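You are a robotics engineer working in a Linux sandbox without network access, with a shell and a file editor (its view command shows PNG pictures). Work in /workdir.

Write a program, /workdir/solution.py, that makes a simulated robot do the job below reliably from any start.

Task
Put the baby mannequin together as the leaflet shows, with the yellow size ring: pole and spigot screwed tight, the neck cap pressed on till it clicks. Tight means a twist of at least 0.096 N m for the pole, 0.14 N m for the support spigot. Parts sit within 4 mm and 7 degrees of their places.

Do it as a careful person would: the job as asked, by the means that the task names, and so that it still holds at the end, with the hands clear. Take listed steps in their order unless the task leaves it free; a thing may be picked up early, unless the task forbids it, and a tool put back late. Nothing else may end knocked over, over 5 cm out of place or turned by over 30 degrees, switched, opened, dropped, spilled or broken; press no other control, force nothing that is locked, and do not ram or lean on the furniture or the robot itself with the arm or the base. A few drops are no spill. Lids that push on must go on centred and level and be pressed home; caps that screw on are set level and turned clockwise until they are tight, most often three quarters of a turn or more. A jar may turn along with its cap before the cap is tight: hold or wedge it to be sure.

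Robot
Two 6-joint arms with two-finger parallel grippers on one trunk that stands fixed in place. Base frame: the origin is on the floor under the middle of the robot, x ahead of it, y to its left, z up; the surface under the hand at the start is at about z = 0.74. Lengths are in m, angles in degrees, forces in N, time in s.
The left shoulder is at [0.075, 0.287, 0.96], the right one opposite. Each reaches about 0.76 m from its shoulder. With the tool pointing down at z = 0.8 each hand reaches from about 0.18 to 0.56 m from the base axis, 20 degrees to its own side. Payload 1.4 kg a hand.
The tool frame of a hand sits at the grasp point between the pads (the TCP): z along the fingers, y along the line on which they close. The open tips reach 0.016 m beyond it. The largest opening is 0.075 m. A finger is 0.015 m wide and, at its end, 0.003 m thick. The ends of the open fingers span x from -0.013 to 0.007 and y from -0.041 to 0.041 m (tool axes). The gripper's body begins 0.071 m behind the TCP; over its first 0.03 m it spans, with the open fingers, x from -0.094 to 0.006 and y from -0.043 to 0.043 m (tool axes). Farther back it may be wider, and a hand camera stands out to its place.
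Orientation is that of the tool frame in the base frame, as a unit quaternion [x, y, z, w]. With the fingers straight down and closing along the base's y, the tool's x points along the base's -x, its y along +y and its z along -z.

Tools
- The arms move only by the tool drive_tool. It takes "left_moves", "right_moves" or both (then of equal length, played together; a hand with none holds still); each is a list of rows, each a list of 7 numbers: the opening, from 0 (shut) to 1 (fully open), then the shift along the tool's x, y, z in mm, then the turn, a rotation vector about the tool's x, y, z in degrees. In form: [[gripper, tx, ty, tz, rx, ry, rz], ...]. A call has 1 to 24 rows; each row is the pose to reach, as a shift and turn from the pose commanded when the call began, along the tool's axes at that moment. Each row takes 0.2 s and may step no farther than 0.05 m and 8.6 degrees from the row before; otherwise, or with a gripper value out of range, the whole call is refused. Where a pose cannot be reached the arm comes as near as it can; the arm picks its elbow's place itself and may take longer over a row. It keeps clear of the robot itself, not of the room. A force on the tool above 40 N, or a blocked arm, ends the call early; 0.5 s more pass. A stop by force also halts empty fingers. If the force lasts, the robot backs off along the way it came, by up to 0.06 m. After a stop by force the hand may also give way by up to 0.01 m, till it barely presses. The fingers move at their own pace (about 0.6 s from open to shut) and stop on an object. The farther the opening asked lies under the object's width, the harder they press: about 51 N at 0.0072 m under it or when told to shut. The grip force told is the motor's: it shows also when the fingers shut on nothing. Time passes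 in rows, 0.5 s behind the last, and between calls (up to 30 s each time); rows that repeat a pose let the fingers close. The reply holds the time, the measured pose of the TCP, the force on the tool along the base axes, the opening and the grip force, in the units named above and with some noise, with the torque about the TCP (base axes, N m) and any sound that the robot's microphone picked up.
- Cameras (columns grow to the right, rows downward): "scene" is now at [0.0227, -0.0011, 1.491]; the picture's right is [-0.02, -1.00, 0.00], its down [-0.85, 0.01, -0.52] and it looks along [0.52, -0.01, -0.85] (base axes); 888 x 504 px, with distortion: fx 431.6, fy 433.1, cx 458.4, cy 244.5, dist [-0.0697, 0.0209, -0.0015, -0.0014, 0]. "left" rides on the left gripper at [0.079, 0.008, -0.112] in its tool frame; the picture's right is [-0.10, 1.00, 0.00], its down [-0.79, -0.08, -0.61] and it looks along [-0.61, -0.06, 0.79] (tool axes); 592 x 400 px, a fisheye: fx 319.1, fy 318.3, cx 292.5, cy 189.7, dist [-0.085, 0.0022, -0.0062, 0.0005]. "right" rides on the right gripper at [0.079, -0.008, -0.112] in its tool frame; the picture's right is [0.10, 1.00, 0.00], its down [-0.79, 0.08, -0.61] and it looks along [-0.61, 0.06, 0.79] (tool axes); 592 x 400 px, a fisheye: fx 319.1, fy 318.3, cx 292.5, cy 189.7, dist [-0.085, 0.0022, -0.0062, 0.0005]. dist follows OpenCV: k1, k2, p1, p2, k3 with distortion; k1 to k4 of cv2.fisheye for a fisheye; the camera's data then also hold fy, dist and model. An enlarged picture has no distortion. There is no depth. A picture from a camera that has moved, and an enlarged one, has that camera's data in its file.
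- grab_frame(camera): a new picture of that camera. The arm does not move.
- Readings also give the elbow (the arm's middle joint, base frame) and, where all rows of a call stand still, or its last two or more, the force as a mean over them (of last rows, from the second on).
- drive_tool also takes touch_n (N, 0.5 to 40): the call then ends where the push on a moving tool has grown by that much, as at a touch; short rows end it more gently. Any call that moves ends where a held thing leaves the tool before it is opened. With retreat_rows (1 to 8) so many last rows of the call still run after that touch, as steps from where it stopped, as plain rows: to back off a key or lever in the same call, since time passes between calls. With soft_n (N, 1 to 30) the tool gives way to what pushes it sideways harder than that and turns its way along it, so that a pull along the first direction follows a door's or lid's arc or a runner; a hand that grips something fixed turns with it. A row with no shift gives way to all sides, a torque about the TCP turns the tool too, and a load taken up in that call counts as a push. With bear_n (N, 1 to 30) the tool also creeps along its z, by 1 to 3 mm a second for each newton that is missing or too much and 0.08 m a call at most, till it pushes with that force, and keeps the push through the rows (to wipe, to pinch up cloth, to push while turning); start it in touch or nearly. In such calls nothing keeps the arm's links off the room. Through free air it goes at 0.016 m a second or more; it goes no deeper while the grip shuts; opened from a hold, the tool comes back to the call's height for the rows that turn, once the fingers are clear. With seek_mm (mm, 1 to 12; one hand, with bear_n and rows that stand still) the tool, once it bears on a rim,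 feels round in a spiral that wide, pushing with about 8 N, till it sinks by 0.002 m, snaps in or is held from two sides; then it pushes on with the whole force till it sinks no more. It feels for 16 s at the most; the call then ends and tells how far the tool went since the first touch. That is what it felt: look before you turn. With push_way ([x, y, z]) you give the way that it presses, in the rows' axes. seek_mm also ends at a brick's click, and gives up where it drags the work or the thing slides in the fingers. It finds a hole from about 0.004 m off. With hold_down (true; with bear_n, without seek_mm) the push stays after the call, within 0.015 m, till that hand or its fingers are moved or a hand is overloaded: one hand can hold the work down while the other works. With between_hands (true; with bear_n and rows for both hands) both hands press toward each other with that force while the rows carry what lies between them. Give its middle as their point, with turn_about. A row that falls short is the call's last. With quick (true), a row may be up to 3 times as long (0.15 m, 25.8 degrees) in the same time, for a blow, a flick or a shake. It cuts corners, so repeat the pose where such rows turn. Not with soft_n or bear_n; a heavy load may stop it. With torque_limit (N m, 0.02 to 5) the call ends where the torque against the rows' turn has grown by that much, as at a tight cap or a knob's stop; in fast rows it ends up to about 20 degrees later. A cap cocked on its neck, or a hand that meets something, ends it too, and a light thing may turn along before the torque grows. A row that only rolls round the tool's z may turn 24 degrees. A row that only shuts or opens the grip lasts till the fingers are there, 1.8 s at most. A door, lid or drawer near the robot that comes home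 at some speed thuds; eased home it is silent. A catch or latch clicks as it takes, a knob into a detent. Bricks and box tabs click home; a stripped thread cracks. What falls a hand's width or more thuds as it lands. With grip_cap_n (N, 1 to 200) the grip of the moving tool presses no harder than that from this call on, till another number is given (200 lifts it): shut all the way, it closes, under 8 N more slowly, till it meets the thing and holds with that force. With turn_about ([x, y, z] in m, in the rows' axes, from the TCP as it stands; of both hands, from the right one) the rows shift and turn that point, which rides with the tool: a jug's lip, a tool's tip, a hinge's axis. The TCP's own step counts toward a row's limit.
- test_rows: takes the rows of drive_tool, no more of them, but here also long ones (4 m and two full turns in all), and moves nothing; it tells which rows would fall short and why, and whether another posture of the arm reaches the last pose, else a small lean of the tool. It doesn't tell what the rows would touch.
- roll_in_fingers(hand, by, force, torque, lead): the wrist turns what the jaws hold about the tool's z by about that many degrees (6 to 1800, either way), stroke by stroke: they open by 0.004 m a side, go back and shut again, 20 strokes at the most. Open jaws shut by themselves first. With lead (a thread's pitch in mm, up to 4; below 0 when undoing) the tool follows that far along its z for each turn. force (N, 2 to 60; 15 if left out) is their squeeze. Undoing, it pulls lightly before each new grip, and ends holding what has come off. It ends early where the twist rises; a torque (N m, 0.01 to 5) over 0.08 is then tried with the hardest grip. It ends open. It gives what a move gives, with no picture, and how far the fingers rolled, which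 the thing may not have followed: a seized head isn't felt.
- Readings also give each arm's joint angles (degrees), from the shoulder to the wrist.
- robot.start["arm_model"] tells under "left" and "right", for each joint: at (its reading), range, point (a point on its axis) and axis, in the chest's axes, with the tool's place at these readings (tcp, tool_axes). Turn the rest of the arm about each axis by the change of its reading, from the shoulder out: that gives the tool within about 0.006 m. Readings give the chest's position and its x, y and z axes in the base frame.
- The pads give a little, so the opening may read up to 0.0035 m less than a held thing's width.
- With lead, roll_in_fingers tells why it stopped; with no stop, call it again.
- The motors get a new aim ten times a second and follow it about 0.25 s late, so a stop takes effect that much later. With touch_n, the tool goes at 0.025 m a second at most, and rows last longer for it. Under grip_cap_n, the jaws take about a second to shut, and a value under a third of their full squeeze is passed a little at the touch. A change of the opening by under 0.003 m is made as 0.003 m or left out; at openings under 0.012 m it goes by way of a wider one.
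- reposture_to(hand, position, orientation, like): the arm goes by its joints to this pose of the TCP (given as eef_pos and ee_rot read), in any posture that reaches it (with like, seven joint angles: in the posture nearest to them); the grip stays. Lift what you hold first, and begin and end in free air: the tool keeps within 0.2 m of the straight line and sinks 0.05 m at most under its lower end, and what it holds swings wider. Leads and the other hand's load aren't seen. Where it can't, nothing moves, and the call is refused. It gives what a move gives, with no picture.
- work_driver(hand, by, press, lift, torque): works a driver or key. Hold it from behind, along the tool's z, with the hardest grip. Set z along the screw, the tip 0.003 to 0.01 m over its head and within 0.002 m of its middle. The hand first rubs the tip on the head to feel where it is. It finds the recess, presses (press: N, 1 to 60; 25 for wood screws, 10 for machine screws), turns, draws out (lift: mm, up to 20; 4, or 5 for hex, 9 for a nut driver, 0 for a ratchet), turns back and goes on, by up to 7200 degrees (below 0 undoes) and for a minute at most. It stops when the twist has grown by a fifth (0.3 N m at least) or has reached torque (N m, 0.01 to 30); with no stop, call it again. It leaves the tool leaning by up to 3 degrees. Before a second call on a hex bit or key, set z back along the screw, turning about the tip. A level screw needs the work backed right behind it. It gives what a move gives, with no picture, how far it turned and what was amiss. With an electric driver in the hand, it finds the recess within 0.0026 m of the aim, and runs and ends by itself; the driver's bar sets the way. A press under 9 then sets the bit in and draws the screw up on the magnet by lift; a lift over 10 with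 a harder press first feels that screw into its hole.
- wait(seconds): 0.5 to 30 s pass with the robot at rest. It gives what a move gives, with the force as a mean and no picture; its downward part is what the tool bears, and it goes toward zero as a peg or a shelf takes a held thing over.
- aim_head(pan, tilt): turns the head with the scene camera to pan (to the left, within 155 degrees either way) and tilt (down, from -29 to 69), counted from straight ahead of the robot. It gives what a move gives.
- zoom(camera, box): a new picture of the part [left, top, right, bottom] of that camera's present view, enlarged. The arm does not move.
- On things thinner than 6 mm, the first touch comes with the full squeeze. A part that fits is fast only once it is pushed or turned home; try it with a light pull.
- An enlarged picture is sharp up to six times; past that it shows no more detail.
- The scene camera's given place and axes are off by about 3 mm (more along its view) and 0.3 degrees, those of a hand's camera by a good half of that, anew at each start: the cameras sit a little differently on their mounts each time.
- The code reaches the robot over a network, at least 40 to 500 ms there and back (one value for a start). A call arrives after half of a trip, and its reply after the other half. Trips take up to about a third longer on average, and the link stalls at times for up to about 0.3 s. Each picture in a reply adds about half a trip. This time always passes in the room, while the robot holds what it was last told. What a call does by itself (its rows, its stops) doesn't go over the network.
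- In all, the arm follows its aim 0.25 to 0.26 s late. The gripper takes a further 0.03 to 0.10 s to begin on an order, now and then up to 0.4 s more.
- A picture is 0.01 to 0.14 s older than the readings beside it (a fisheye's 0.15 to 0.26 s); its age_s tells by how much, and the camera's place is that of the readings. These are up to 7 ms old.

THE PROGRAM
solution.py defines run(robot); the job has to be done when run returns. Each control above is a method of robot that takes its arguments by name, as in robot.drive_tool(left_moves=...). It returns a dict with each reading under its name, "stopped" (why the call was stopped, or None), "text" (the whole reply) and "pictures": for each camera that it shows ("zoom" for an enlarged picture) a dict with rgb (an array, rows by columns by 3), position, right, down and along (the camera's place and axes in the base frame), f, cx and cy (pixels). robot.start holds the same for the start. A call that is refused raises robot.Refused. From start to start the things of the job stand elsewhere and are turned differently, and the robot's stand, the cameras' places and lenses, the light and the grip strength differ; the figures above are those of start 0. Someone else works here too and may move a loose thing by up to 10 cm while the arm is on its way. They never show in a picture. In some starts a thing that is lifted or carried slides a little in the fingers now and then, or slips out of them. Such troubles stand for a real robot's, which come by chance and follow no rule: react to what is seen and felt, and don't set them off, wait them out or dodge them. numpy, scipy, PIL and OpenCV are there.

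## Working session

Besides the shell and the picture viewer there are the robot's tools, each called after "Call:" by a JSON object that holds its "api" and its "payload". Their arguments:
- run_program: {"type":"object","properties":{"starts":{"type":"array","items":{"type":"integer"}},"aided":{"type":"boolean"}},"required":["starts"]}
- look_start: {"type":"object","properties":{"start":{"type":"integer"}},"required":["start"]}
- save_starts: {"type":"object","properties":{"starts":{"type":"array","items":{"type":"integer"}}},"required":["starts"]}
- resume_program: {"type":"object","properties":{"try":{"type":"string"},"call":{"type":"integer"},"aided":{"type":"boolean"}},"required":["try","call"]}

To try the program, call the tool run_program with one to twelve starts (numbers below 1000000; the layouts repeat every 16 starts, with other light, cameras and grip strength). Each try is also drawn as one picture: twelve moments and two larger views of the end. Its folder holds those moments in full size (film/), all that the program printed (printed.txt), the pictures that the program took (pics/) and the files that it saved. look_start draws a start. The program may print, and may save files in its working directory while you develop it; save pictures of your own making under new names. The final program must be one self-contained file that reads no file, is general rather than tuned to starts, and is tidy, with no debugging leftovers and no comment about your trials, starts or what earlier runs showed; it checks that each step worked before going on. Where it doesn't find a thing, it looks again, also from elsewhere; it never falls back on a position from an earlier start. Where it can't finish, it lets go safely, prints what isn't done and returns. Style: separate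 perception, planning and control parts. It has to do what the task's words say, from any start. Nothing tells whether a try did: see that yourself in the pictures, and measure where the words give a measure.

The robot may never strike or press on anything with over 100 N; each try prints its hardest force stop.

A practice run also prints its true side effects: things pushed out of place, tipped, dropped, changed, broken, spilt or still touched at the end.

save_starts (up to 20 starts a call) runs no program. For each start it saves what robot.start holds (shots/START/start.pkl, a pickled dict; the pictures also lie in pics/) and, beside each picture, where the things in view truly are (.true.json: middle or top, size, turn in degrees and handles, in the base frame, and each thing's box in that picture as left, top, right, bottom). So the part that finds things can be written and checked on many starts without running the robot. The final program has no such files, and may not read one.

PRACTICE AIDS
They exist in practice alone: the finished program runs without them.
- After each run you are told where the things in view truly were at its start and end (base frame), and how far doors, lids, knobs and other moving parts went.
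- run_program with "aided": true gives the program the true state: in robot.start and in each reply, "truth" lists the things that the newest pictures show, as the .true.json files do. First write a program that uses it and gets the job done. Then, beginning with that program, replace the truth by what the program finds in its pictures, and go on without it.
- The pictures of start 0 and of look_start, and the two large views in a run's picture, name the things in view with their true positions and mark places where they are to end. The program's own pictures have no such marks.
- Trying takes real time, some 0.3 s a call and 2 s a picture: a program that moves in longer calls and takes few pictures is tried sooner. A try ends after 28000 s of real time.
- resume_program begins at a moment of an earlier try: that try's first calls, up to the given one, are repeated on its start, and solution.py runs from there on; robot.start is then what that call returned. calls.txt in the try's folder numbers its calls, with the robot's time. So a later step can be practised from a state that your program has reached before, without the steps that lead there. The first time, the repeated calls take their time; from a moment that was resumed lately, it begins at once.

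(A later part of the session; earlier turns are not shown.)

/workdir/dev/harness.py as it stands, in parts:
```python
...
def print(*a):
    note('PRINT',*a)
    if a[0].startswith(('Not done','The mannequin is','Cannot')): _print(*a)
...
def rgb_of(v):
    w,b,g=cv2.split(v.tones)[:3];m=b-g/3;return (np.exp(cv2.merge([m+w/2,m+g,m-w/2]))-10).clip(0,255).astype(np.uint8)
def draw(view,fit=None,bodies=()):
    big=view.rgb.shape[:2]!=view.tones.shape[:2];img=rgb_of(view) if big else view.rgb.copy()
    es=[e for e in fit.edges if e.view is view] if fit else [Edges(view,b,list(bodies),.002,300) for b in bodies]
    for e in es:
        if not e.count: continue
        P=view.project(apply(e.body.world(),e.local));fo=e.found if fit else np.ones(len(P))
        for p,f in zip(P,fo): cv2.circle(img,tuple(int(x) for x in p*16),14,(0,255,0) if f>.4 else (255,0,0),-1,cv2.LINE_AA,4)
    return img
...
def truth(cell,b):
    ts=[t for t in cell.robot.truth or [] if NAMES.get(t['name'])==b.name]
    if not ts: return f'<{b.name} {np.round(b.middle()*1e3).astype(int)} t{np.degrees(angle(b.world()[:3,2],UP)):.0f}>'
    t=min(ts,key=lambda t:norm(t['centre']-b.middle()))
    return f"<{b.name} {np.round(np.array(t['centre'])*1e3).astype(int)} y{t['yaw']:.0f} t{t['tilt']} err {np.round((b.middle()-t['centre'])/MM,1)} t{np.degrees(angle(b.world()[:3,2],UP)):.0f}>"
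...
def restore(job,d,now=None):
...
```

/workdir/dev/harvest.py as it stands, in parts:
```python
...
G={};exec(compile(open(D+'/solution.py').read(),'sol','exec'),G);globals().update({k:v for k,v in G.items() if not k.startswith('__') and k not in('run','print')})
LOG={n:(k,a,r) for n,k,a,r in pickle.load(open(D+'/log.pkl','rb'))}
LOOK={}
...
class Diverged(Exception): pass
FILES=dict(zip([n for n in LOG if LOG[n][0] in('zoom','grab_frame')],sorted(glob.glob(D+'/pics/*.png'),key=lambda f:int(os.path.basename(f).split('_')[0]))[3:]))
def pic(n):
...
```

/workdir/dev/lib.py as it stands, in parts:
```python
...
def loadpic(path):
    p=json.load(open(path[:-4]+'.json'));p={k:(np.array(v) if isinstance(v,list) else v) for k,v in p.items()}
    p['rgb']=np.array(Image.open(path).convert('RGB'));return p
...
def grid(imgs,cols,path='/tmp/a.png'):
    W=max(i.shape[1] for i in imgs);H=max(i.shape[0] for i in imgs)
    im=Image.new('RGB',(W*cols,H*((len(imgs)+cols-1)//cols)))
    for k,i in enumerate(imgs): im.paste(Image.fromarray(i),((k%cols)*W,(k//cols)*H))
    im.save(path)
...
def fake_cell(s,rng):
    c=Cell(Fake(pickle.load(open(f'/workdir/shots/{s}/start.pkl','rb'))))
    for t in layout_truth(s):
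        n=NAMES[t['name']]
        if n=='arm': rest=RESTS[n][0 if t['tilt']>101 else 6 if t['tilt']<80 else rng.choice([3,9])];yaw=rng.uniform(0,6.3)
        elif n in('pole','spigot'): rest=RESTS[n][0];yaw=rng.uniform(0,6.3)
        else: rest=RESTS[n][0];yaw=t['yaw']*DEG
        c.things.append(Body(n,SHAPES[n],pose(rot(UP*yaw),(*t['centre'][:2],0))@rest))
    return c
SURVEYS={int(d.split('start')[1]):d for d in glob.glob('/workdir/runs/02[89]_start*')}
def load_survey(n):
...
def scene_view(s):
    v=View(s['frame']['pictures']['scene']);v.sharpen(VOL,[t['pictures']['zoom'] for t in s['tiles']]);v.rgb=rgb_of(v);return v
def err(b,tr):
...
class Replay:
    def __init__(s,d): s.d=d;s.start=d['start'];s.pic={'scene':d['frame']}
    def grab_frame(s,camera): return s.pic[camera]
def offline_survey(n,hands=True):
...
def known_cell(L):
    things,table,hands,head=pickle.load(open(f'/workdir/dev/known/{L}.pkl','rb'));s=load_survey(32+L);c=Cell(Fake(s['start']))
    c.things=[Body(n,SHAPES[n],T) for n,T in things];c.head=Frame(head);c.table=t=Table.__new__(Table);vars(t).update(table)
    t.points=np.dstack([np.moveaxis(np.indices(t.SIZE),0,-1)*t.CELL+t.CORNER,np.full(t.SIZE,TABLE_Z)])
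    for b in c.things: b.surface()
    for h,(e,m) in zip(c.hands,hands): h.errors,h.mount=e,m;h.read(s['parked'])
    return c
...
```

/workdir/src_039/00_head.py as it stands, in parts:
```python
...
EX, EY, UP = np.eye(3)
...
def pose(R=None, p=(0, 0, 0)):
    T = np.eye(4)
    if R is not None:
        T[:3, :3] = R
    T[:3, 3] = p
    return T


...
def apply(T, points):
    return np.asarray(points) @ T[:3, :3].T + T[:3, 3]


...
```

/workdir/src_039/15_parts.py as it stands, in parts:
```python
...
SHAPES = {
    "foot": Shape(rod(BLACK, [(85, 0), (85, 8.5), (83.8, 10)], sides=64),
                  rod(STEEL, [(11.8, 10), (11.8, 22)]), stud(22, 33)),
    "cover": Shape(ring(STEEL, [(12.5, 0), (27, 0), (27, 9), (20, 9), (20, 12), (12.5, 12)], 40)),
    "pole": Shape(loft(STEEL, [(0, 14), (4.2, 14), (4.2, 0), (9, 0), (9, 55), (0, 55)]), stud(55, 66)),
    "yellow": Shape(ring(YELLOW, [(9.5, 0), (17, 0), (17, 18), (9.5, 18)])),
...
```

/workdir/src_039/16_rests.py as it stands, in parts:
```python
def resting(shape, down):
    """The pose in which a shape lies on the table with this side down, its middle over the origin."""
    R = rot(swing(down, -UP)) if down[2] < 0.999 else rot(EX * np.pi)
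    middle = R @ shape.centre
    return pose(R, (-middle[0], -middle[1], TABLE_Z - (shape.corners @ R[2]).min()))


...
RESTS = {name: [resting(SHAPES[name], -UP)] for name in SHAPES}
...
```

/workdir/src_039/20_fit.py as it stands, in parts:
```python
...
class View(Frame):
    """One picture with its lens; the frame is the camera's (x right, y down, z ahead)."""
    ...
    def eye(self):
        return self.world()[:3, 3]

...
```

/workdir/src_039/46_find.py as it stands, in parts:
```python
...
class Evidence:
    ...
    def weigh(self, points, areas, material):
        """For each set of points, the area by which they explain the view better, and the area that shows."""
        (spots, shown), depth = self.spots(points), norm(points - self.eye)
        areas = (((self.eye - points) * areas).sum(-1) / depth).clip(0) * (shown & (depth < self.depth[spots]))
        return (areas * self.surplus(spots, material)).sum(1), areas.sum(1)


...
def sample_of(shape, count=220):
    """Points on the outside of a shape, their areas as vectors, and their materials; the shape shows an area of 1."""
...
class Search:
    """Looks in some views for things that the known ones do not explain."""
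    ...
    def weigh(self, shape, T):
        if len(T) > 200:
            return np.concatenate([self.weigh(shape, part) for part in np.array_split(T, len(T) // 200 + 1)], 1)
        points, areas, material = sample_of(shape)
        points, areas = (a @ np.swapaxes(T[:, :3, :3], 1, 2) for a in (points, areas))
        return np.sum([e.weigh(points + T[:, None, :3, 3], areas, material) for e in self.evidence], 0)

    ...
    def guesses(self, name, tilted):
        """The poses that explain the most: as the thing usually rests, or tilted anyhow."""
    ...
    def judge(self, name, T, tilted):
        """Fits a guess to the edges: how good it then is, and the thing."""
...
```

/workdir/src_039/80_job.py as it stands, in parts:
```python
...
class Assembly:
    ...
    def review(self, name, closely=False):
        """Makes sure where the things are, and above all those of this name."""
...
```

```bash
cd /workdir && cat > dev/replay.py <<'E'
# replay(run, n) -> job restored at state n with the present src, its robot answering from the run's log
import sys;sys.path.insert(0,'/workdir/dev')
from lib import *
class Diverged(Exception): pass
class Rep:
    Refused=KeyError;truth=None;time=0;t0=0;troubles=-99
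    def __init__(s,D,n):
        s.n=n;s.start=pickle.load(open(D+'/start.pkl','rb'));s.LOG={n:(k,a,r) for n,k,a,r in pickle.load(open(D+'/log.pkl','rb'))}
        s.FILES=dict(zip([n for n in s.LOG if s.LOG[n][0] in('zoom','grab_frame')],sorted(glob.glob(D+'/pics/*.png'),key=lambda f:int(os.path.basename(f).split('_')[0]))[3:]))
    def __getattr__(s,k):
        def f(**a):
            s.n+=1
            if s.n not in s.LOG or s.LOG[s.n][0]!=k: raise Diverged(s.n)
            r=dict(s.LOG[s.n][2])
            if k in('zoom','grab_frame'): f=s.FILES[s.n];r['pictures']={f.split('_')[-1][:-4]:loadpic(f)}
            return r
        return f
_vi=View.__init__
def _keep(self,picture,*a): _vi(self,picture,*a);self.rgb=picture['rgb']
View.__init__=_keep
def replay(run,n=None):
    D='/workdir/runs/'+run
    if n is None: return Assembly(Rep(D,0))
    d=pickle.load(open(sorted(glob.glob(f'{D}/state_{n:04d}*'))[0],'rb'));job=Assembly(Rep(D,d['n']));restore(job,d)
    for h in job.cell.hands: h.squeeze=0
    return job
E
cat > /tmp/t.py <<'E'
import sys;sys.path.insert(0,'/workdir/dev')
from replay import *
import lib
for standing in (0,1):
  if standing:
    for n in('pole','spigot'): RESTS[n].append(resting(SHAPES[n],-UP))
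  for n in (371,412,456,503,551):
    job=replay('039_start117',n);c=job.cell
    try: job.review('spigot')
    except Diverged as e: print('div',e)
    print(standing,n,[truth(c,b) for b in c.things if b.name in('spigot','blue')],flush=True)
E
export OMP_NUM_THREADS=1 OPENBLAS_NUM_THREADS=1; time python /tmp/t.py 2>&1 | grep -v -E 'locate|seek [2-7] \[\]'
```

```text
stray <blue [ 478 -200  749] t0>
  seek 1 ['<blue [ 486 -201  749] t0>']
0 371 ['<blue [ 486 -201  749] t0>']
  seek 1 []
0 412 ['<blue [ 486 -201  749] t0>']
  seek 1 []
0 456 ['<blue [ 486 -201  749] t0>']
  seek 1 []
0 503 ['<blue [ 486 -201  749] t0>']
  seek 1 ['<spigot [ 451 -193  769] t115>']
0 551 ['<blue [ 486 -201  749] t0>', '<spigot [ 451 -193  769] t115>']
stray <blue [ 478 -200  749] t0>
  seek 1 ['<blue [ 486 -201  749] t0>']
1 371 ['<blue [ 486 -201  749] t0>']
  seek 1 []
1 412 ['<blue [ 486 -201  749] t0>']
  seek 1 []
1 456 ['<blue [ 486 -201  749] t0>']
  seek 1 []
1 503 ['<blue [ 486 -201  749] t0>']
  seek 1 []
div 573
1 551 ['<blue [ 486 -201  749] t0>']
real	4m23.637s
user	4m19.960s
sys	0m2.586s
```

```bash
cd /workdir && sed -n 1,30p src/00_head.py; cat src/20_fit.py
```

```text
"""Puts the baby mannequin together as its leaflet shows."""
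import contextlib
import copy
import functools
import itertools
from collections import Counter

import cv2
import numpy as np
from scipy.ndimage import minimum_filter1d
from scipy.sparse.csgraph import dijkstra
from scipy.spatial import cKDTree
from scipy.spatial.distance import cdist
from scipy.spatial.transform import Rotation

TABLE_Z = 0.74
MM = 0.001
DEG = np.pi / 180
EX, EY, UP = np.eye(3)
HANDS = ("left", "right")


class Trouble(Exception):
    """A step did not work out."""


class Stopped(Trouble):
    """The robot ended a move early."""



# ======================================================================================
# Perception: fitting shapes to the edges in pictures
# ======================================================================================

# Usual colour of each material as (warmth = log R/B, log brightness), the table's being zero.
TONES = np.array([(0, 0), (0.7, 0.25), (1.5, -0.1), (2.0, 0.3), (-0.6, -0.5), (1.15, 0.2),
                  (0.4, -0.8), (0.3, 0.0), (0.45, 0.3), (0.4, -0.3)])


class Frame:
    """A pose, given in a parent frame, that fits may correct."""

    def __init__(self, T, parent=None):
        self.T, self.parent = np.array(T, float), parent

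    def chain(self):
        return [self] + (self.parent.chain() if self.parent else [])

    def world(self):
        return self.parent.world() @ self.T if self.parent else self.T.copy()

    def join(self, parent):
        """Stays where it is, but moves with this parent from now on."""
        self.T, self.parent = inv(parent.world()) @ self.world() if parent else self.world(), parent

    @contextlib.contextmanager
    def supposed(self, parent, T):
        """Is elsewhere for a while."""
        before, self.parent, self.T = (self.parent, self.T), parent, T
        yield
        self.parent, self.T = before


class Body(Frame):
    def __init__(self, name, shape, T, parent=None):
        super().__init__(T, parent)
        self.name, self.shape = name, shape
        self.spread = np.diag(np.repeat([2 * MM, 2 * DEG], 3) ** 2)

    def middle(self):
        return apply(self.world(), self.shape.centre)

    def lowest(self):
        return apply(self.world(), self.shape.corners)[:, 2].min()

    def surface(self):
        """Comes up out of the table, where a fit has left it too low."""
        if self.parent is None:
            self.T = shift(UP * max(TABLE_Z - self.lowest(), 0)) @ self.T

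    def leeway(self, shifts, turns):
        """The covariance if its middle is so far off along the base's axes (mm), and turned about them."""
        A = np.kron(np.eye(2), self.world()[:3, :3].T)
        A[:3, 3:] = np.cross(self.shape.centre, A[3:, 3:].T).T
        return (A * np.r_[np.ones(3) * shifts * MM, np.ones(3) * turns * DEG] ** 2) @ A.T

    def loosen(self, shifts, turns):
        self.spread = self.leeway(shifts, turns)

    def slack(self):
        """The covariance of how a touch may move it: on its host, on the table, or in the fingers."""
        if isinstance(self.parent, Body):
            return self.leeway(*{"hip": (0.4, (0.5, 0.5, 3)), "arm": (1.2, 1.5)}.get(self.name, (0.4, 0.5)))
        if self.parent is None and self.T[2, 2] > np.cos(DEG) and self.T[2, 3] < TABLE_Z + 2 * MM:
            return self.leeway((2, 2, 0.2), (0.1, 0.1, 2.5))
        return self.leeway(2, 2.5)

    def unsettle(self, scale=1.0):
        self.spread = self.spread + scale ** 2 * self.slack()


def tones_of(rgb):
    """Warmth, brightness, greenness and glare of each pixel."""
    r, g, b = cv2.split(cv2.GaussianBlur(np.log(rgb.astype(np.float32) + 10), (0, 0), 0.6))
    return cv2.merge([r - b, (r + g + b) / 3, g - (r + b) / 2, ((r - 5.52) / 0.04).clip(0, 1)])


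class View(Frame):
    """One picture with its lens; the frame is the camera's (x right, y down, z ahead)."""

    def __init__(self, picture, T=None, parent=None):
        super().__init__(self.told(picture) if T is None else T, parent)
        self.f = np.array([picture["f"], picture.get("fy", picture["f"])])
        self.c = np.array([picture["cx"], picture["cy"]])
        self.model, self.dist = picture.get("model"), picture.get("dist")
        self.size = np.array(picture["rgb"].shape[1::-1])
        self.tones, self.screens = tones_of(picture["rgb"]), []

    @staticmethod
    def told(picture):
        axes = np.c_[picture["right"], picture["down"], picture["along"]]
        return pose(Rotation.from_matrix(axes).as_matrix(), picture["position"])

    def eye(self):
        return self.world()[:3, 3]

    def distort(self, x, y, z):
        k = self.dist
        if self.model == "fisheye":
            r = np.maximum(np.hypot(x, y), 1e-9)
            t = np.minimum(np.arctan2(r, z), 1.35)
            s = t * (1 + t * t * (k[0] + t * t * (k[1] + t * t * (k[2] + t * t * k[3])))) / r
            return np.stack([x * s, y * s], -1)
        z = np.maximum(z, 1e-4)
        a, b = x / z, y / z
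        if self.model == "radial":
            r2 = np.minimum(a * a + b * b, 4)
            g = 1 + k[0] * r2 + k[1] * r2 * r2
            a, b = (a * g + 2 * k[2] * a * b + k[3] * (r2 + 2 * a * a),
                    b * g + k[2] * (r2 + 2 * b * b) + 2 * k[3] * a * b)
        return np.stack([a, b], -1)

    def project(self, points):
        local = apply(inv(self.world()), points)
        return self.distort(*np.moveaxis(local, -1, 0)) * self.f + self.c

    def rays(self, pixels):
        goal = (np.asarray(pixels, float) - self.c) / self.f

        def direction(p):
            if self.model != "fisheye":
                return unit(np.concatenate([p, np.ones_like(p[..., :1])], -1))
            t = norm(p)[..., None]
            return np.concatenate([unit(p) * np.sin(t), np.cos(t)], -1)

        guess = goal.copy()
        for _ in range(8 if self.model else 0):
            guess += goal - self.distort(*np.moveaxis(direction(guess), -1, 0))
        return direction(guess) @ self.world()[:3, :3].T

    def shows(self, pixels, margin=0):
        inside = ((pixels >= margin) & (pixels <= self.size - 1 - margin)).all(-1)
        return inside & (norm(pixels - self.c) < 290) if self.model == "fisheye" else inside

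    def sample(self, pixels):
        return cv2.remap(self.tones, pixels.astype(np.float32), None, cv2.INTER_LINEAR,
                         borderMode=cv2.BORDER_REPLICATE)

    def freeze(self):
        """Stays true to the moment it was taken, wherever the hands go."""
        self.join(None)
        self.screens = [Body(b.name, b.shape, b.world()) for b in self.screens]
        return self

    def sharpen(self, volume, enlargements, f=1400.0):
        """Becomes a sharp view of a volume, pieced together from enlargements of its parts."""
        local = apply(inv(self.world()), volume)
        spots = local[:, :2] / local[:, 2:] * f
        low, size = spots.min(0), np.ptp(spots, axis=0).astype(int)
        columns, rows = (np.arange(n, dtype=np.float32) + np.float32(a) for n, a in zip(size, low))
        self.tones = np.concatenate([self.sample(self.distort(*np.meshgrid(columns, strip), f) * self.f + self.c)
                                     for strip in np.array_split(rows, 16)])
        self.f, self.c, self.size, self.model = np.full(2, f), -low, size, None
        for picture in enlargements:
            k, tones = f / picture["f"], tones_of(picture["rgb"])
            placing = np.c_[np.eye(2) * k, self.c - k * np.array([picture["cx"], picture["cy"]])]
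            plain = cv2.warpAffine(self.tones, placing, tones.shape[1::-1], flags=cv2.WARP_INVERSE_MAP)[::9, ::9]
            tones[..., :3] += np.median((plain - tones[::9, ::9])[plain[..., 1] > 0], 0)[:3]
            cv2.warpAffine(tones, placing, size.tolist(), self.tones, borderMode=cv2.BORDER_TRANSPARENT)


def first_hit(eye, rays, bodies):
    """Depth, material and the body's number (-1: none) for rays from one eye."""
    depth = np.full(len(rays), np.inf)
    material = np.where(rays[:, 2] < -0.1, TABLE, OTHER)
    owner = np.full(len(rays), -1)
    for number, body in enumerate(bodies):
        back = inv(body.world())
        t, face = body.shape.cast(apply(back, eye), rays @ back[:3, :3].T)
        nearer = t < depth
        depth[nearer], owner[nearer] = t[nearer], number
        material[nearer] = body.shape.material[face[nearer]]
    return depth, material, owner


class Edges:
    """A body's outline in one view, and how much each spot across it looks like that edge."""

    def __init__(self, view, body, scenery, reach, count):
        self.view, self.body, self.reach = view, body, reach
        T, eye = body.world(), view.eye()
        self.scale = view.f[0] / max(norm(body.middle() - eye), 0.05)
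        step = max(4 / self.scale, 9 * body.shape.radius / count)
        local, run, crease = body.shape.outline(apply(inv(T), eye), step)
        points = apply(T, local)
        pixels = view.project(points)
        along = unit(view.project(points + run @ T[:3, :3].T * 1e-4) - pixels)
        across = along[:, ::-1] * [1, -1]
        keep = view.shows(pixels, 3)
        local, points, pixels, along, across, crease = (
            a[keep] for a in (local, points, pixels, along, across, crease))
        self.count = 0
        if not len(local):
            return
        rays = view.rays(np.r_[pixels - 1.5 * across, pixels + 1.5 * across])
        bodies = [body] + [b for b in scenery + view.screens if b is not body]
        depth, material, owner = (a.reshape(2, -1) for a in first_hit(eye, rays, bodies))
        own_depth = norm(points - eye)
        slack = 0.6 * MM + 4 / self.scale
        keep = (depth.max(0) > own_depth - slack) & (owner == 0).any(0)
        keep &= ~((owner > 0) & (depth < own_depth - slack - 2 * MM)).any(0)
        self.local, self.pixels, self.across = local[keep], pixels[keep], across[keep]
        self.material, self.crease = material[:, keep], crease[keep]
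        self.count = len(self.local)
        if self.count:
            self._measure(along[keep], float(np.clip(reach * self.scale, 3, 90)))

    def _measure(self, along, reach):
        self.pitch = max(0.5, reach / 24)
        n, w = int(np.ceil(reach / self.pitch)), 3
        marks = np.arange(-n - w, n + w + 1) * self.pitch
        line = self.pixels[:, None] + self.across[:, None] * marks[:, None]
        spread = max(1.0, self.pitch)
        profile = sum(self.view.sample(line + along[:, None] * k * spread) for k in (-2, -1, 0, 1, 2))
        length = 2 * n + 1
        jump = sum(weight * (profile[:, w + k:w + k + length] - profile[:, w - k:w - k + length])
                   for k, weight in ((1, 0.45), (2, 0.35), (3, 0.2))) / 5
        before, after = self.material
        expected = TONES[after] - TONES[before]
        vague = np.isin(self.material, (STEEL, OTHER)).any(0)
        warm = np.where(vague, np.abs(expected[:, 0]) > 0.8, np.abs(expected[:, 0]) > 0.25)
        light = ~vague & (np.abs(expected[:, 1]) > 0.6)
        size = np.hypot(jump[..., 0], jump[..., 1])
        agreement = (jump[..., :2] * unit(np.sign(expected) * np.c_[warm, 0.7 * light])[:, None]).sum(2)
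        strength = np.where((warm | light)[:, None], np.minimum(size, 2 * agreement), size).clip(0)
        full = np.where(warm | light, 0.22, 0.1)[:, None]
        left, mid, right = strength[:, :-2], strength[:, 1:-1], strength[:, 2:]
        peak = (mid >= left) & (mid > right) & self.view.shows(line[:, w + 1:-w - 1], 2)
        between = 0.5 * (left - right) / np.minimum(left - 2 * mid + right, -1e-6)
        score = np.where(peak, mid ** 3 / (mid ** 3 + full ** 3) * (1 + 0.5 * np.minimum(mid, 1)), 0)
        best = np.argsort(-score, axis=1)[:, :5]
        self.score = np.take_along_axis(score, best, 1)
        self.offset = np.take_along_axis(marks[w + 1:-w - 1] + between.clip(-1, 1) * self.pitch, best, 1)
        self.trust = np.where((self.material == STEEL).any(0) & ~warm, 0.5, 1.0)

    def pull(self, sigma):
        """World points, their gradients, and how far and how surely the edges pull them."""
        points = apply(self.body.world(), self.local)
        pixels = self.view.project(points + np.r_[np.zeros((1, 3)), np.eye(3) * 1e-5][:, None])
        place = ((pixels - self.pixels) * self.across).sum(2)
        gap = self.offset - place[0][:, None]
        likely = self.score * np.exp(-0.5 * (gap / sigma) ** 2)
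        total = likely.sum(1) + 1e-12
        self.found = total / (total + 0.15)
        self.gap = (likely * gap).sum(1) / total
        return points, (place[1:] - place[0]).T / 1e-5, self.gap, self.found * self.trust


class Prior:
    """Lets a fit move a frame: spreads along and about its own axes, or a full covariance."""

    def __init__(self, frame, spread, T=None):
        spread = np.asarray(spread, float)
        self.frame, self.T = frame, frame.T.copy() if T is None else T
        self.information = np.diag(spread ** -2.0) if spread.ndim == 1 else np.linalg.inv(spread)

    def miss(self):
        return twist(inv(self.T) @ self.frame.T)


class Fit:
    """Moves the frames that have priors till the bodies' outlines lie on the views' edges."""

    def __init__(self, views, bodies, priors, scenery=(), reach=8 * MM, count=150, finest=0.8, in_hand=np.inf):
        self.priors = priors
        scenery = list(bodies) + [b for b in scenery if b not in bodies]
        while True:
            self.edges = [Edges(v, b, scenery, min(reach, in_hand) if v.parent in b.chain() else reach, count)
                          for v in views for b in bodies]
            self.edges = [e for e in self.edges if e.count]
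            for share in (0.5, 0.5, 0.35, 0.35, 0.25, 0.25, 0.18):
                self._step(share, finest)
            if reach * 0.18 * max([e.scale for e in self.edges] + [0]) < finest:
                break
            reach *= 0.36

    def _step(self, share, finest):
        n = 6 * len(self.priors)
        H, g = np.zeros((n, n)), np.zeros(n)
        for e in self.edges:
            sigma = max(share * e.reach * e.scale, finest)
            points, gradient, gap, weight = e.pull(sigma)
            J = np.zeros((len(points), n))
            for i, prior in enumerate(self.priors):
                sign = (prior.frame in e.body.chain()) - (prior.frame in e.view.chain())
                if sign:
                    W = prior.frame.world()
                    local = gradient @ W[:3, :3]
                    J[:, 6 * i:6 * i + 6] = sign * np.c_[local, np.cross(apply(inv(W), points), local)]
            weight = weight / (sigma ** 2 + (0.25 * MM * e.scale) ** 2)
            H += (J.T * weight) @ J
            g += J.T @ (weight * gap)
        self.evidence = H.copy()
        for i, prior in enumerate(self.priors):
            span = slice(6 * i, 6 * i + 6)
            H[span, span] += prior.information
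            g[span] -= prior.information @ prior.miss()
        self.covariance = np.linalg.inv(H)
        for prior, move in zip(self.priors, (self.covariance @ g).reshape(-1, 6)):
            prior.frame.T = prior.frame.T @ untwist(move)

    def spread_of(self, frame):
        i = 6 * [prior.frame for prior in self.priors].index(frame)
        return self.covariance[i:i + 6, i:i + 6]

    def support(self, body=None, view=None):
        """The share of the visible outline that was found, and how many points that is."""
        chosen = [e for e in self.edges if body in (None, *e.body.chain()) and view in (None, e.view)]
        found = sum((e.found * e.trust).sum() for e in chosen)
        return found / max(sum(e.trust.sum() for e in chosen), 1), found

    def credit(self, body):
        """The support for a body and what it carries; a middling one where the views show too little of it."""
        shown = sum(e.trust.sum() for e in self.edges if body in (None, *e.body.chain()))
        return self.support(body)[0] if shown > 12 else 0.5
```

```bash
cd /workdir && cat > /tmp/t.py <<'E'
import sys;sys.path.insert(0,'/workdir/dev')
from replay import *
for n in('pole','spigot'): RESTS[n].append(resting(SHAPES[n],-UP))
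job=replay('039_start117',412);c=job.cell;VS=[]
def seek(views):
    s=Search(views,c.table,c.things);T=pose(np.eye(3),(.451,-.194,.74))
    w,sure,gain,b=s.judge('spigot',T,True);print(len(views),'true',round(w,2),round(sure,2),round(gain,2),np.round(b.marks,2),truth(c,b),[np.round(e.weigh(apply(T,sample_of(b.shape)[0])[None],sample_of(b.shape)[1][None],sample_of(b.shape)[2]),2).ravel() for e in s.evidence])
    print('   guesses',[(truth(c,o[3]),round(o[1],2),np.round(o[3].marks,2)) for o in [s.judge('spigot',T,True) for T in s.guesses('spigot',True)]][:5])
    VS[:]=views,b
    return old(views)
old=c.seek;c.seek=seek
try: job.review('spigot')
except Diverged as e: print('div',e)
views,b=VS
for v in views:
    if v.rgb.shape[:2]!=v.tones.shape[:2]: v.rgb=rgb_of(v)
grid([draw(v,[b],None,3,(400,400),c.things) for v in views],4)
E
export OMP_NUM_THREADS=1 OPENBLAS_NUM_THREADS=1; time python /tmp/t.py 2>&1 | grep -v -E 'locate|seek [2-7] \[\]'
```

```text
1 true 0.0 0.0 0.2 [0.79 0.22 0.9 ] <spigot [ 451 -194  767] t0> [array([0.27, 0.91])]
   guesses [('<spigot [382 772 757] t81>', np.float64(0.11), array([0.11, 0.36, 1.07])), ('<spigot [357 773 754] t90>', np.float64(0.13), array([0.13, 0.34, 1.1 ])), ('<spigot [ 459 -182  759] t90>', np.float64(0.0), array([0.42, 0.35, 0.74])), ('<spigot [504 771 757] t85>', np.float64(0.15), array([0.15, 0.29, 1.05])), ('<spigot [410 775 753] t93>', np.float64(0.21), array([0.21, 0.3 , 1.1 ]))]
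  seek 1 []
2 true 0.0 0.0 0.2 [0.78 0.19 1.03] <spigot [ 451 -194  767] t0> [array([0.27, 0.91]), array([-0.01,  0.14])]
   guesses [('<spigot [386 417 760] t119>', np.float64(0.0), array([0.23, 0.39, 0.81])), ('<spigot [395 775 753] t94>', np.float64(0.0), array([0.12, 0.37, 1.07])), ('<spigot [350 776 753] t98>', np.float64(0.0), array([0.14, 0.33, 1.06])), ('<spigot [405 775 753] t93>', np.float64(0.0), array([0.1 , 0.31, 1.08])), ('<spigot [496 775 753] t95>', np.float64(0.0), array([0.15, 0.3 , 1.07]))]
3 true 0.0 0.0 0.2 [0.78 0.19 1.03] <spigot [ 451 -194  767] t0> [array([0.27, 0.91]), array([-0.01,  0.14]), array([0., 0.])]
   guesses [('<spigot [402 414 757] t109>', np.float64(0.0), array([0.29, 0.44, 0.9 ])), ('<spigot [384 415 758] t114>', np.float64(0.0), array([0.21, 0.41, 0.91])), ('<spigot [357 774 753] t99>', np.float64(0.0), array([0.12, 0.34, 1.08])), ('<spigot [406 775 753] t97>', np.float64(0.0), array([0.11, 0.32, 1.07])), ('<spigot [346 769 759] t118>', np.float64(0.0), array([0.12, 0.37, 1.05]))]
4 true 0.0 0.0 0.23 [0.77 0.2  1.13] <spigot [ 451 -194  767] t0> [array([0.27, 0.91]), array([-0.01,  0.14]), array([0., 0.]), array([0.02, 0.1 ])]
   guesses [('<spigot [381 411 758] t113>', np.float64(0.0), array([0.27, 0.43, 0.77])), ('<spigot [367 774 753] t93>', np.float64(0.0), array([0.09, 0.33, 1.07])), ('<spigot [407 411 756] t107>', np.float64(0.0), array([0.24, 0.38, 1.08])), ('<spigot [ 541 -371  753] t98>', np.float64(0.0), array([0.29, 0.37, 0.64])), ('<spigot [409 775 753] t91>', np.float64(0.0), array([0.2 , 0.35, 1.07]))]
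5 true 0.0 0.0 0.23 [0.77 0.2  1.13] <spigot [ 451 -194  767] t0> [array([0.27, 0.91]), array([-0.01,  0.14]), array([0., 0.]), array([0.02, 0.1 ]), array([0., 0.])]
   guesses [('<spigot [402 412 757] t109>', np.float64(0.0), array([0.31, 0.42, 0.83])), ('<spigot [355 775 753] t93>', np.float64(0.0), array([0.13, 0.34, 1.08])), ('<spigot [402 775 753] t94>', np.float64(0.0), array([0.11, 0.35, 1.1 ])), ('<spigot [ 540 -364  753] t97>', np.float64(0.0), array([0.28, 0.44, 0.72])), ('<spigot [380 407 756] t105>', np.float64(0.0), array([0.2 , 0.48, 0.65]))]
6 true 0.0 0.0 0.23 [0.77 0.2  1.13] <spigot [ 451 -194  767] t0> [array([0.27, 0.91]), array([-0.01,  0.14]), array([0., 0.]), array([0.02, 0.1 ]), array([0., 0.]), array([0., 0.])]
   guesses [('<spigot [400 413 757] t110>', np.float64(0.0), array([0.3 , 0.42, 0.95])), ('<spigot [387 776 753] t95>', np.float64(0.0), array([0.12, 0.38, 1.07])), ('<spigot [381 411 756] t107>', np.float64(0.0), array([0.2 , 0.4 , 0.97])), ('<spigot [ 461 -182  753] t92>', np.float64(0.0), array([0.44, 0.3 , 0.9 ])), ('<spigot [393 775 753] t91>', np.float64(0.0), array([0.11, 0.34, 1.06]))]
7 true 0.0 0.0 0.23 [0.77 0.2  1.13] <spigot [ 451 -194  767] t0> [array([0.27, 0.91]), array([-0.01,  0.14]), array([0., 0.]), array([0.02, 0.1 ]), array([0., 0.]), array([0., 0.]), array([0., 0.])]
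   guesses [('<spigot [402 412 754] t90>', np.float64(0.0), array([0.31, 0.36, 0.91])), ('<spigot [ 540 -364  757] t83>', np.float64(0.0), array([0.33, 0.45, 0.73])), ('<spigot [379 775 753] t94>', np.float64(0.0), array([0.09, 0.32, 1.06])), ('<spigot [782 781 757] t111>', np.float64(0.0), array([0.31, 0.14, 2.44])), ('<spigot [ 544 -370  755] t92>', np.float64(0.0), array([0.25, 0.39, 0.67]))]
real	0m53.958s
user	0m53.070s
sys	0m0.848s
```

```bash
cd /workdir && awk '/===== arm1/{f=1} f' runs/039_start120/out.txt | grep -v -E 'locate|seek [2-7] \[\]|File|look all' | cut -c1-230 | head -90; grep -n 'seek' runs/039_start120/out.txt | head -12 | cut -c1-600
```

```text
===== arm1 @816 sim 1337 real 2806 cpu 213
  seek 1 []
  pairings [[0.13, 8.6]]
plan arm @854 cpu248 0.13 ['r w49 t58'] True [ 429   -7 1031]
  reconsider [0.0, 0.0, 0.0, 0.0, 0.0, 0.05, 0.0, 0.0, 0.0, 0.0, 0.0, 0.0, 0.0, 0.0] 0.27 [0.0] <arm [ 578 -236  808] y173 t15 err [-1.2 -2.  -1.1] t18> <arm [ 578 -236  808] y173 t15 err [ 24.4 -14.5  -1.3] t24>
  trimmed [-0.16 -0.54  1.01  3.81 -6.52  5.01]
  width 47.7 49.33 60.1
plan arm @867 cpu256 0.16 ['r w50 t61'] True [ 429   -7 1031]
    @871 look* all 0.64 r1.0 arm [0.76, 0.59, 0.5] n70 d0.8/2.0 <arm [ 433  -48 1052] y-92 t2 err [-2.7 -0.4  1.8] t1> foot [0.54, 0.75, 0.72] n68 d0.3/0.0 <foot [432  67 756] y-153 t0 err [-2.9  0.1  1.6] t0>
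    @876 look* all 0.64 r0.7 arm [0.79, 0.55, 0.51] n73 d0.7/1.2 <arm [ 424  -46 1034] y-90 t7 err [-3.2 -0.5  0.9] t8> foot [0.5, 0.88, 0.72] n84 d0.1/0.1 <foot [432  67 756] y-153 t0 err [-2.8  0.   1.7] t0>
  @876 hover [4.14 0.87 5.16] of 31 [ 0.1  0.3 -1.5]
    @884 look* all 0.65 r0.4 arm [0.8, 0.55, 0.51] n74 d0.2/0.5 <arm [ 425  -45 1035] y-90 t7 err [-3.8 -0.9  1.4] t7> foot [0.56, 0.87, 0.71] n86 d1.2/0.1 <foot [432  67 756] y-153 t0 err [-1.4  0.2  1.6] t0>
  @884 hover [4.13 0.38 7.04] of 31 [-1.1 -0.6 -2. ]
  @886 lowered [ 0.77 -0.35 -6.72] of 31 [-1.4 -0.6 -1.1]
  @887 drawn [ -6.31   0.17 -14.18] of 31 [ 2.7 -0.7  1.2]
  @889 slid 0 [ -2.25  -0.81 -22.59] of 31 [1.3 0.4 2.6]
  @890 slid 1 [ -1.37   1.14 -31.97] of 31 [-2.9 -1.4  1.9]
    @894 look* all 0.62 r1.1 arm [0.78, 0.65, 0.44] n65 d0.5/0.8 <arm [434 -48 998] y-91 t1 err [-3.2 -0.2  0.9] t1> foot [0.48, 0.54, 0.69] n76 d0.8/0.6 <foot [432  67 756] y-153 t0 err [-3.  -0.4  1.7] t0>
  align 0.61 [0.64]
  @894 seen True [  0.37   0.25 -29.94] of 31 [ 0.1  1.3 -0.9]
  align 0.71 [0.71]
  seat True 1.98 1.79 <arm [436 -44 997] y-88 t3 err [-2.7 -0.3  1.2] t2> <chest [ 431   68 1046] y92 t0 err [-2.4 -0.3  0.1] t0>
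===== arm2 @900 sim 1510 real 3143 cpu 262
  seek 1 []
PRINT The arm: the arm is not to be seen.
===== trouble @943 sim 1610 real 3328 cpu 283
===== arm2 @943 sim 1610 real 3328 cpu 283
  seek 1 []
PRINT The arm: the arm is not to be seen.
===== trouble @979 sim 1688 real 3478 cpu 304
===== arm2 @979 sim 1688 real 3478 cpu 304
  seek 1 []
PRINT The arm: the arm is not to be seen.
===== trouble @1015 sim 1758 real 3612 cpu 323
===== arm2 @1015 sim 1758 real 3612 cpu 323
  seek 1 []
  seek 7 ['<arm [ 697 -265  812] y-32 t2 err [-2.2 -1.9  0.2] t3>']
plan arm @1051 cpu362 inf [] False False
  reconsider [0.0, -0.0, 0.0, 0.0, 0.0, 0.0, 0.0, 0.0, 0.0, 0.0, 0.0, 0.0, 0.0, 0.0] 0.0 [0.0] <arm [ 697 -265  812] y-32 t2 err [-2.2 -1.9  0.2] t3> <arm [ 697 -265  812] y-32 t2 err [-2.1 -2.1  0.3] t3>
  trimmed [ -0.56  -1.01  -0.05 -12.86   2.86  -3.48]
  width 43.3 41.72 59.6
    @1072 look DENIED all 0.38 r2.3 arm [0.08, 0.3] n12 d0.8/2.7 <arm [ 708 -278  832] y-32 t2 err [-4.  -3.2 -2.2] t13>
    @1072 look* DENIED all 0.38 r2.3 arm [0.09, 0.29] n12 d3.2/3.4 <arm [ 708 -278  832] y-32 t2 err [-5.3 -2.  -1.5] t11>
    @1072 look* DENIED all 0.38 r2.3 arm [0.11, 0.27] n12 d3.0/0.9 <arm [ 708 -278  832] y-32 t2 err [-3.2 -3.  -2.8] t13>
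    @1072 look* DENIED all 0.40 r2.4 arm [0.16, 0.31] n17 d7.6/8.2 <arm [ 708 -278  832] y-32 t2 err [-1.5 -3.6 -7.6] t6>
    @1072 look* DENIED all 0.40 r2.4 arm [0.09, 0.33] n13 d2.6/3.0 <arm [ 708 -278  832] y-32 t2 err [-4.2 -4.2 -3.2] t12>
PRINT The arm: the arm is not where it was.
===== trouble @1072 sim 1896 real 3898 cpu 383
    @1075 look DENIED all 0.40 r2.1 arm [0.08, 0.31] n14 d4.0/3.9 <arm [ 710 -279  840] y-32 t2 err [-2.9 -3.7 -5.1] t12>
    @1075 look* DENIED all 0.41 r2.0 arm [0.17, 0.31] n19 d9.1/8.8 <arm [ 710 -279  840] y-32 t2 err [ 1.7 -2.5 -4.6] t12>
    @1075 look* DENIED all 0.40 r2.1 arm [0.25, 0.18] n18 d2.0/1.5 <arm [ 710 -279  840] y-32 t2 err [-1.5 -3.1 -6.2] t11>
    @1075 look* DENIED all 0.41 r1.8 arm [0.24, 0.33] n25 d11.8/11.4 <arm [ 710 -279  840] y-32 t2 err [ 2.7 -3.1 -9.4] t8>
    @1075 look* DENIED all 0.39 r2.1 arm [0.07, 0.23] n10 d3.4/5.4 <arm [ 710 -279  840] y-32 t2 err [-4.6 -3.1 -3. ] t13>
  put down [ 1.71  2.17 -0.24 -5.11 -8.5  -5.83]
    @1084 look DENIED all 0.39 arm [0.39] n19 d11.3/6.0 <arm [604 -54 761] y41 t77 err [-11.1  -3.7   3. ] t75>
    @1084 look* DENIED all 0.18 arm [0.18] n10 d5.7/5.7 <arm [604 -54 761] y41 t77 err [-21.  -12.3  38.8] t83>
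    @1084 look* DENIED all 0.07 arm [0.07] n3 d3.2/2.2 <arm [604 -54 761] y41 t77 err [-27.7 -16.6  33.6] t81>
===== arm2 @1086 sim 1935 real 3973 cpu 394
    @1091 look DENIED all 0.24 arm [0.24] n9 d2.9/2.4 <arm [604 -54 761] y41 t77 err [-2.3 -2.2  1.7] t78>
    @1091 look* all 0.75 arm [0.75] n25 d9.1/11.8 <arm [604 -54 761] y41 t77 err [-2.4 -1.1  1. ] t82>
plan arm @1091 cpu394 4.64 ['r w40 t41', 'l w49 t96'] True [ 425  144 1031]
  reconsider [0.0, 0.0, 0.0, 0.0, 0.0, 0.0, 0.0, 0.0, 0.0, 0.0, 0.0, 0.0, 0.0, 0.0] 0.0 [0.0] <arm [604 -54 761] y41 t77 err [-2.4 -1.1  1.6] t82> <arm [604 -54 761] y41 t77 err [-4.3 -0.6  1.3] t82>
  trimmed [ -1.57   3.02  -0.76 -10.27  -2.16   0.01]
  width 36.5 40.4 59.6
plan arm @1112 cpu399 3.52 ['r w38 t41', 'l w49 t91'] True [ 425  144 1031]
    @1115 look* all 0.74 r1.6 arm [0.58, 0.71] n70 d2.0/1.0 <arm [ 531 -316  986] y104 t92 err [-3.1 -2.1  0.7] t94>
    @1121 look* all 0.71 l0.3 r0.4 arm [0.57, 0.58, 0.63] n86 d0.5/0.3 <arm [ 532 -315  987] y104 t92 err [-3.6 -3.   0.5] t94>
    @1121 look* all 0.71 l0.4 r0.4 arm [0.56, 0.59, 0.63] n86 d1.7/3.2 <arm [ 532 -315  987] y104 t92 err [-3.6 -3.   0.6] t94>
    @1125 look* all 0.69 l1.8 r0.2 arm [0.56, 0.52, 0.61] n70 d0.2/0.1 <arm [ 532 -315  987] y104 t92 err [-3.5 -2.9  0.8] t94>
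    @1125 look* all 0.70 l1.8 r0.2 arm [0.62, 0.55, 0.63] n73 d1.4/3.0 <arm [ 532 -315  987] y104 t92 err [-3.7 -2.7  0.8] t94>
  trimmed [ 0.98 -7.11 -0.38 -1.35 -3.45  0.42]
  width 46.7 48.98 60.1
    @1140 look* all 0.68 l1.2 arm [0.55, 0.39] n38 d0.8/0.7 <arm [ 532 -315  988] y104 t93 err [-4.  -1.9  0.6] t94>
    @1140 look* all 0.68 l1.3 arm [0.54, 0.38] n37 d2.5/1.7 <arm [ 532 -315  988] y104 t93 err [-4.  -1.9  0.6] t95>
plan arm @1140 cpu406 0.49 ['l w48 t81'] True [ 425  144 1031]
    @1145 look* all 0.63 l2.0 arm [0.78, 0.67, 0.54] n65 d4.5/7.8 <arm [ 427  182 1045] y87 t2 err [-5.1 -0.5  2.7] t3> foot [0.61, 0.41, 0.68] n85 d2.0/0.7 <foot [432  67 756] y-153 t0 err [-4.6 -0.8  2.1] t0>
    @1150 look* all 0.64 l0.7 arm [0.78, 0.67, 0.48] n64 d0.5/0.1 <arm [ 421  182 1033] y92 t8 err [-4.2  0.1  2.7] t8> foot [0.58, 0.6, 0.72] n88 d0.5/0.8 <foot [432  67 756] y-153 t0 err [-3.8 -0.7  2.1] t0>
    @1150 look* all 0.65 l0.6 arm [0.78, 0.67, 0.46] n62 d1.9/2.9 <arm [ 421  182 1033] y92 t8 err [-4.1 -0.4  3.3] t9> foot [0.58, 0.68, 0.73] n87 d0.6/0.8 <foot [432  67 756] y-153 t0 err [-3.7 -0.7  2.1] t0>
  @1150 hover [ 2.3  -1.02  5.3 ] of 31 [2. 0. 0.]
    @1159 look* all 0.65 l0.2 arm [0.78, 0.65, 0.46] n65 d0.2/0.2 <arm [ 419  181 1032] y91 t8 err [-3.7 -0.3  2.8] t8> foot [0.58, 0.81, 0.72] n83 d0.3/0.1 <foot [432  67 756] y-153 t0 err [-3.6 -0.5  2.1] t0>
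  @1159 hover [3.73 0.35 4.4 ] of 31 [ 1.3  0.2 -1.6]
    @1166 look* all 0.63 l0.3 arm [0.79, 0.63, 0.43] n64 d0.9/0.8 <arm [ 419  180 1033] y91 t8 err [-3.3  0.3  2.3] t8> foot [0.55, 0.83, 0.71] n79 d0.2/0.1 <foot [432  67 756] y-153 t0 err [-3.4 -0.5  2.1] t0>
    @1166 look* all 0.61 l0.3 arm [0.77, 0.53, 0.41] n59 d1.7/2.9 <arm [ 419  180 1033] y91 t8 err [-3.6  0.4  2.6] t10> foot [0.56, 0.83, 0.7] n78 d0.3/0.1 <foot [432  67 756] y-153 t0 err [-3.3 -0.4  2.1] t0>
  @1166 hover [3.78 0.53 5.34] of 31 [-0.1 -0.1 -0.5]
  @1172 lowered [ 1.47 -0.03 -4.2 ] of 31 [-2.   0.2 -1. ]
  @1174 drawn [ -3.19  -1.62 -11.29] of 31 [2.7 0.  0.1]
  @1176 slid 0 [  0.05   0.18 -30.22] of 31 [-0.5  0.1  0.7]
    @1180 look* all 0.64 l1.4 arm [0.79, 0.52, 0.47] n59 d0.7/1.3 <arm [426 182 998] y93 t2 err [-3.7 -0.2  2.1] t0> foot [0.53, 0.62, 0.77] n106 d0.6/0.5 <foot [432  67 756] y-153 t0 err [-3.8 -0.   2.1] t0>
  align 0.6 [0.6]
  @1180 seen True [  1.42   0.36 -29.24] of 31 [ 0.1 -0.6 -0.5]
1:  seek 1 ['<cap [ 540 -466  753] y30 t0 err [-4.1 -2.   0.4] t0>', '<blue [ 534 -281  749] y-105 t0 err [-3.  -1.2  0. ] t0>', '<yellow [ 431 -319  749] y128 t0 err [-3.1 -1.7  0. ] t0>', '<arm [ 578 -236  808] y173 t15 err [ 1.3 -2.2 -3.6] t26>', '<neck [ 416 -431  761] y164 t0 err [-4.  -2.1  0.5] t0>', '<spigot [ 678 -136  752] y22 t95 err [-6.9  0.4  5.1] t93>', '<cover [736   4 746] y77 t0 err [-2.3 -0.5  0. ] t0>', '<pole [ 518 -102  749] y54 t90 err [-5.9 -1.4  7.6] t105>']
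10:  seek 9 ['<arm [ 578 -236  808] y173 t15 err [-2.  -1.6  0.3] t16>', '<spigot [ 678 -136  752] y22 t95 err [-1.9 -0.8  0.9] t95>', '<pole [ 518 -102  749] y54 t90 err [-3.5 -1.2  2.4] t92>']
12:  seek 10 []
14:  seek 11 []
16:  seek 12 []
18:  seek 13 []
20:  seek 14 []
22:  seek 15 []
25:  seek 1 []
66:  seek 1 []
130:  seek 1 []
161:  seek 1 []
```

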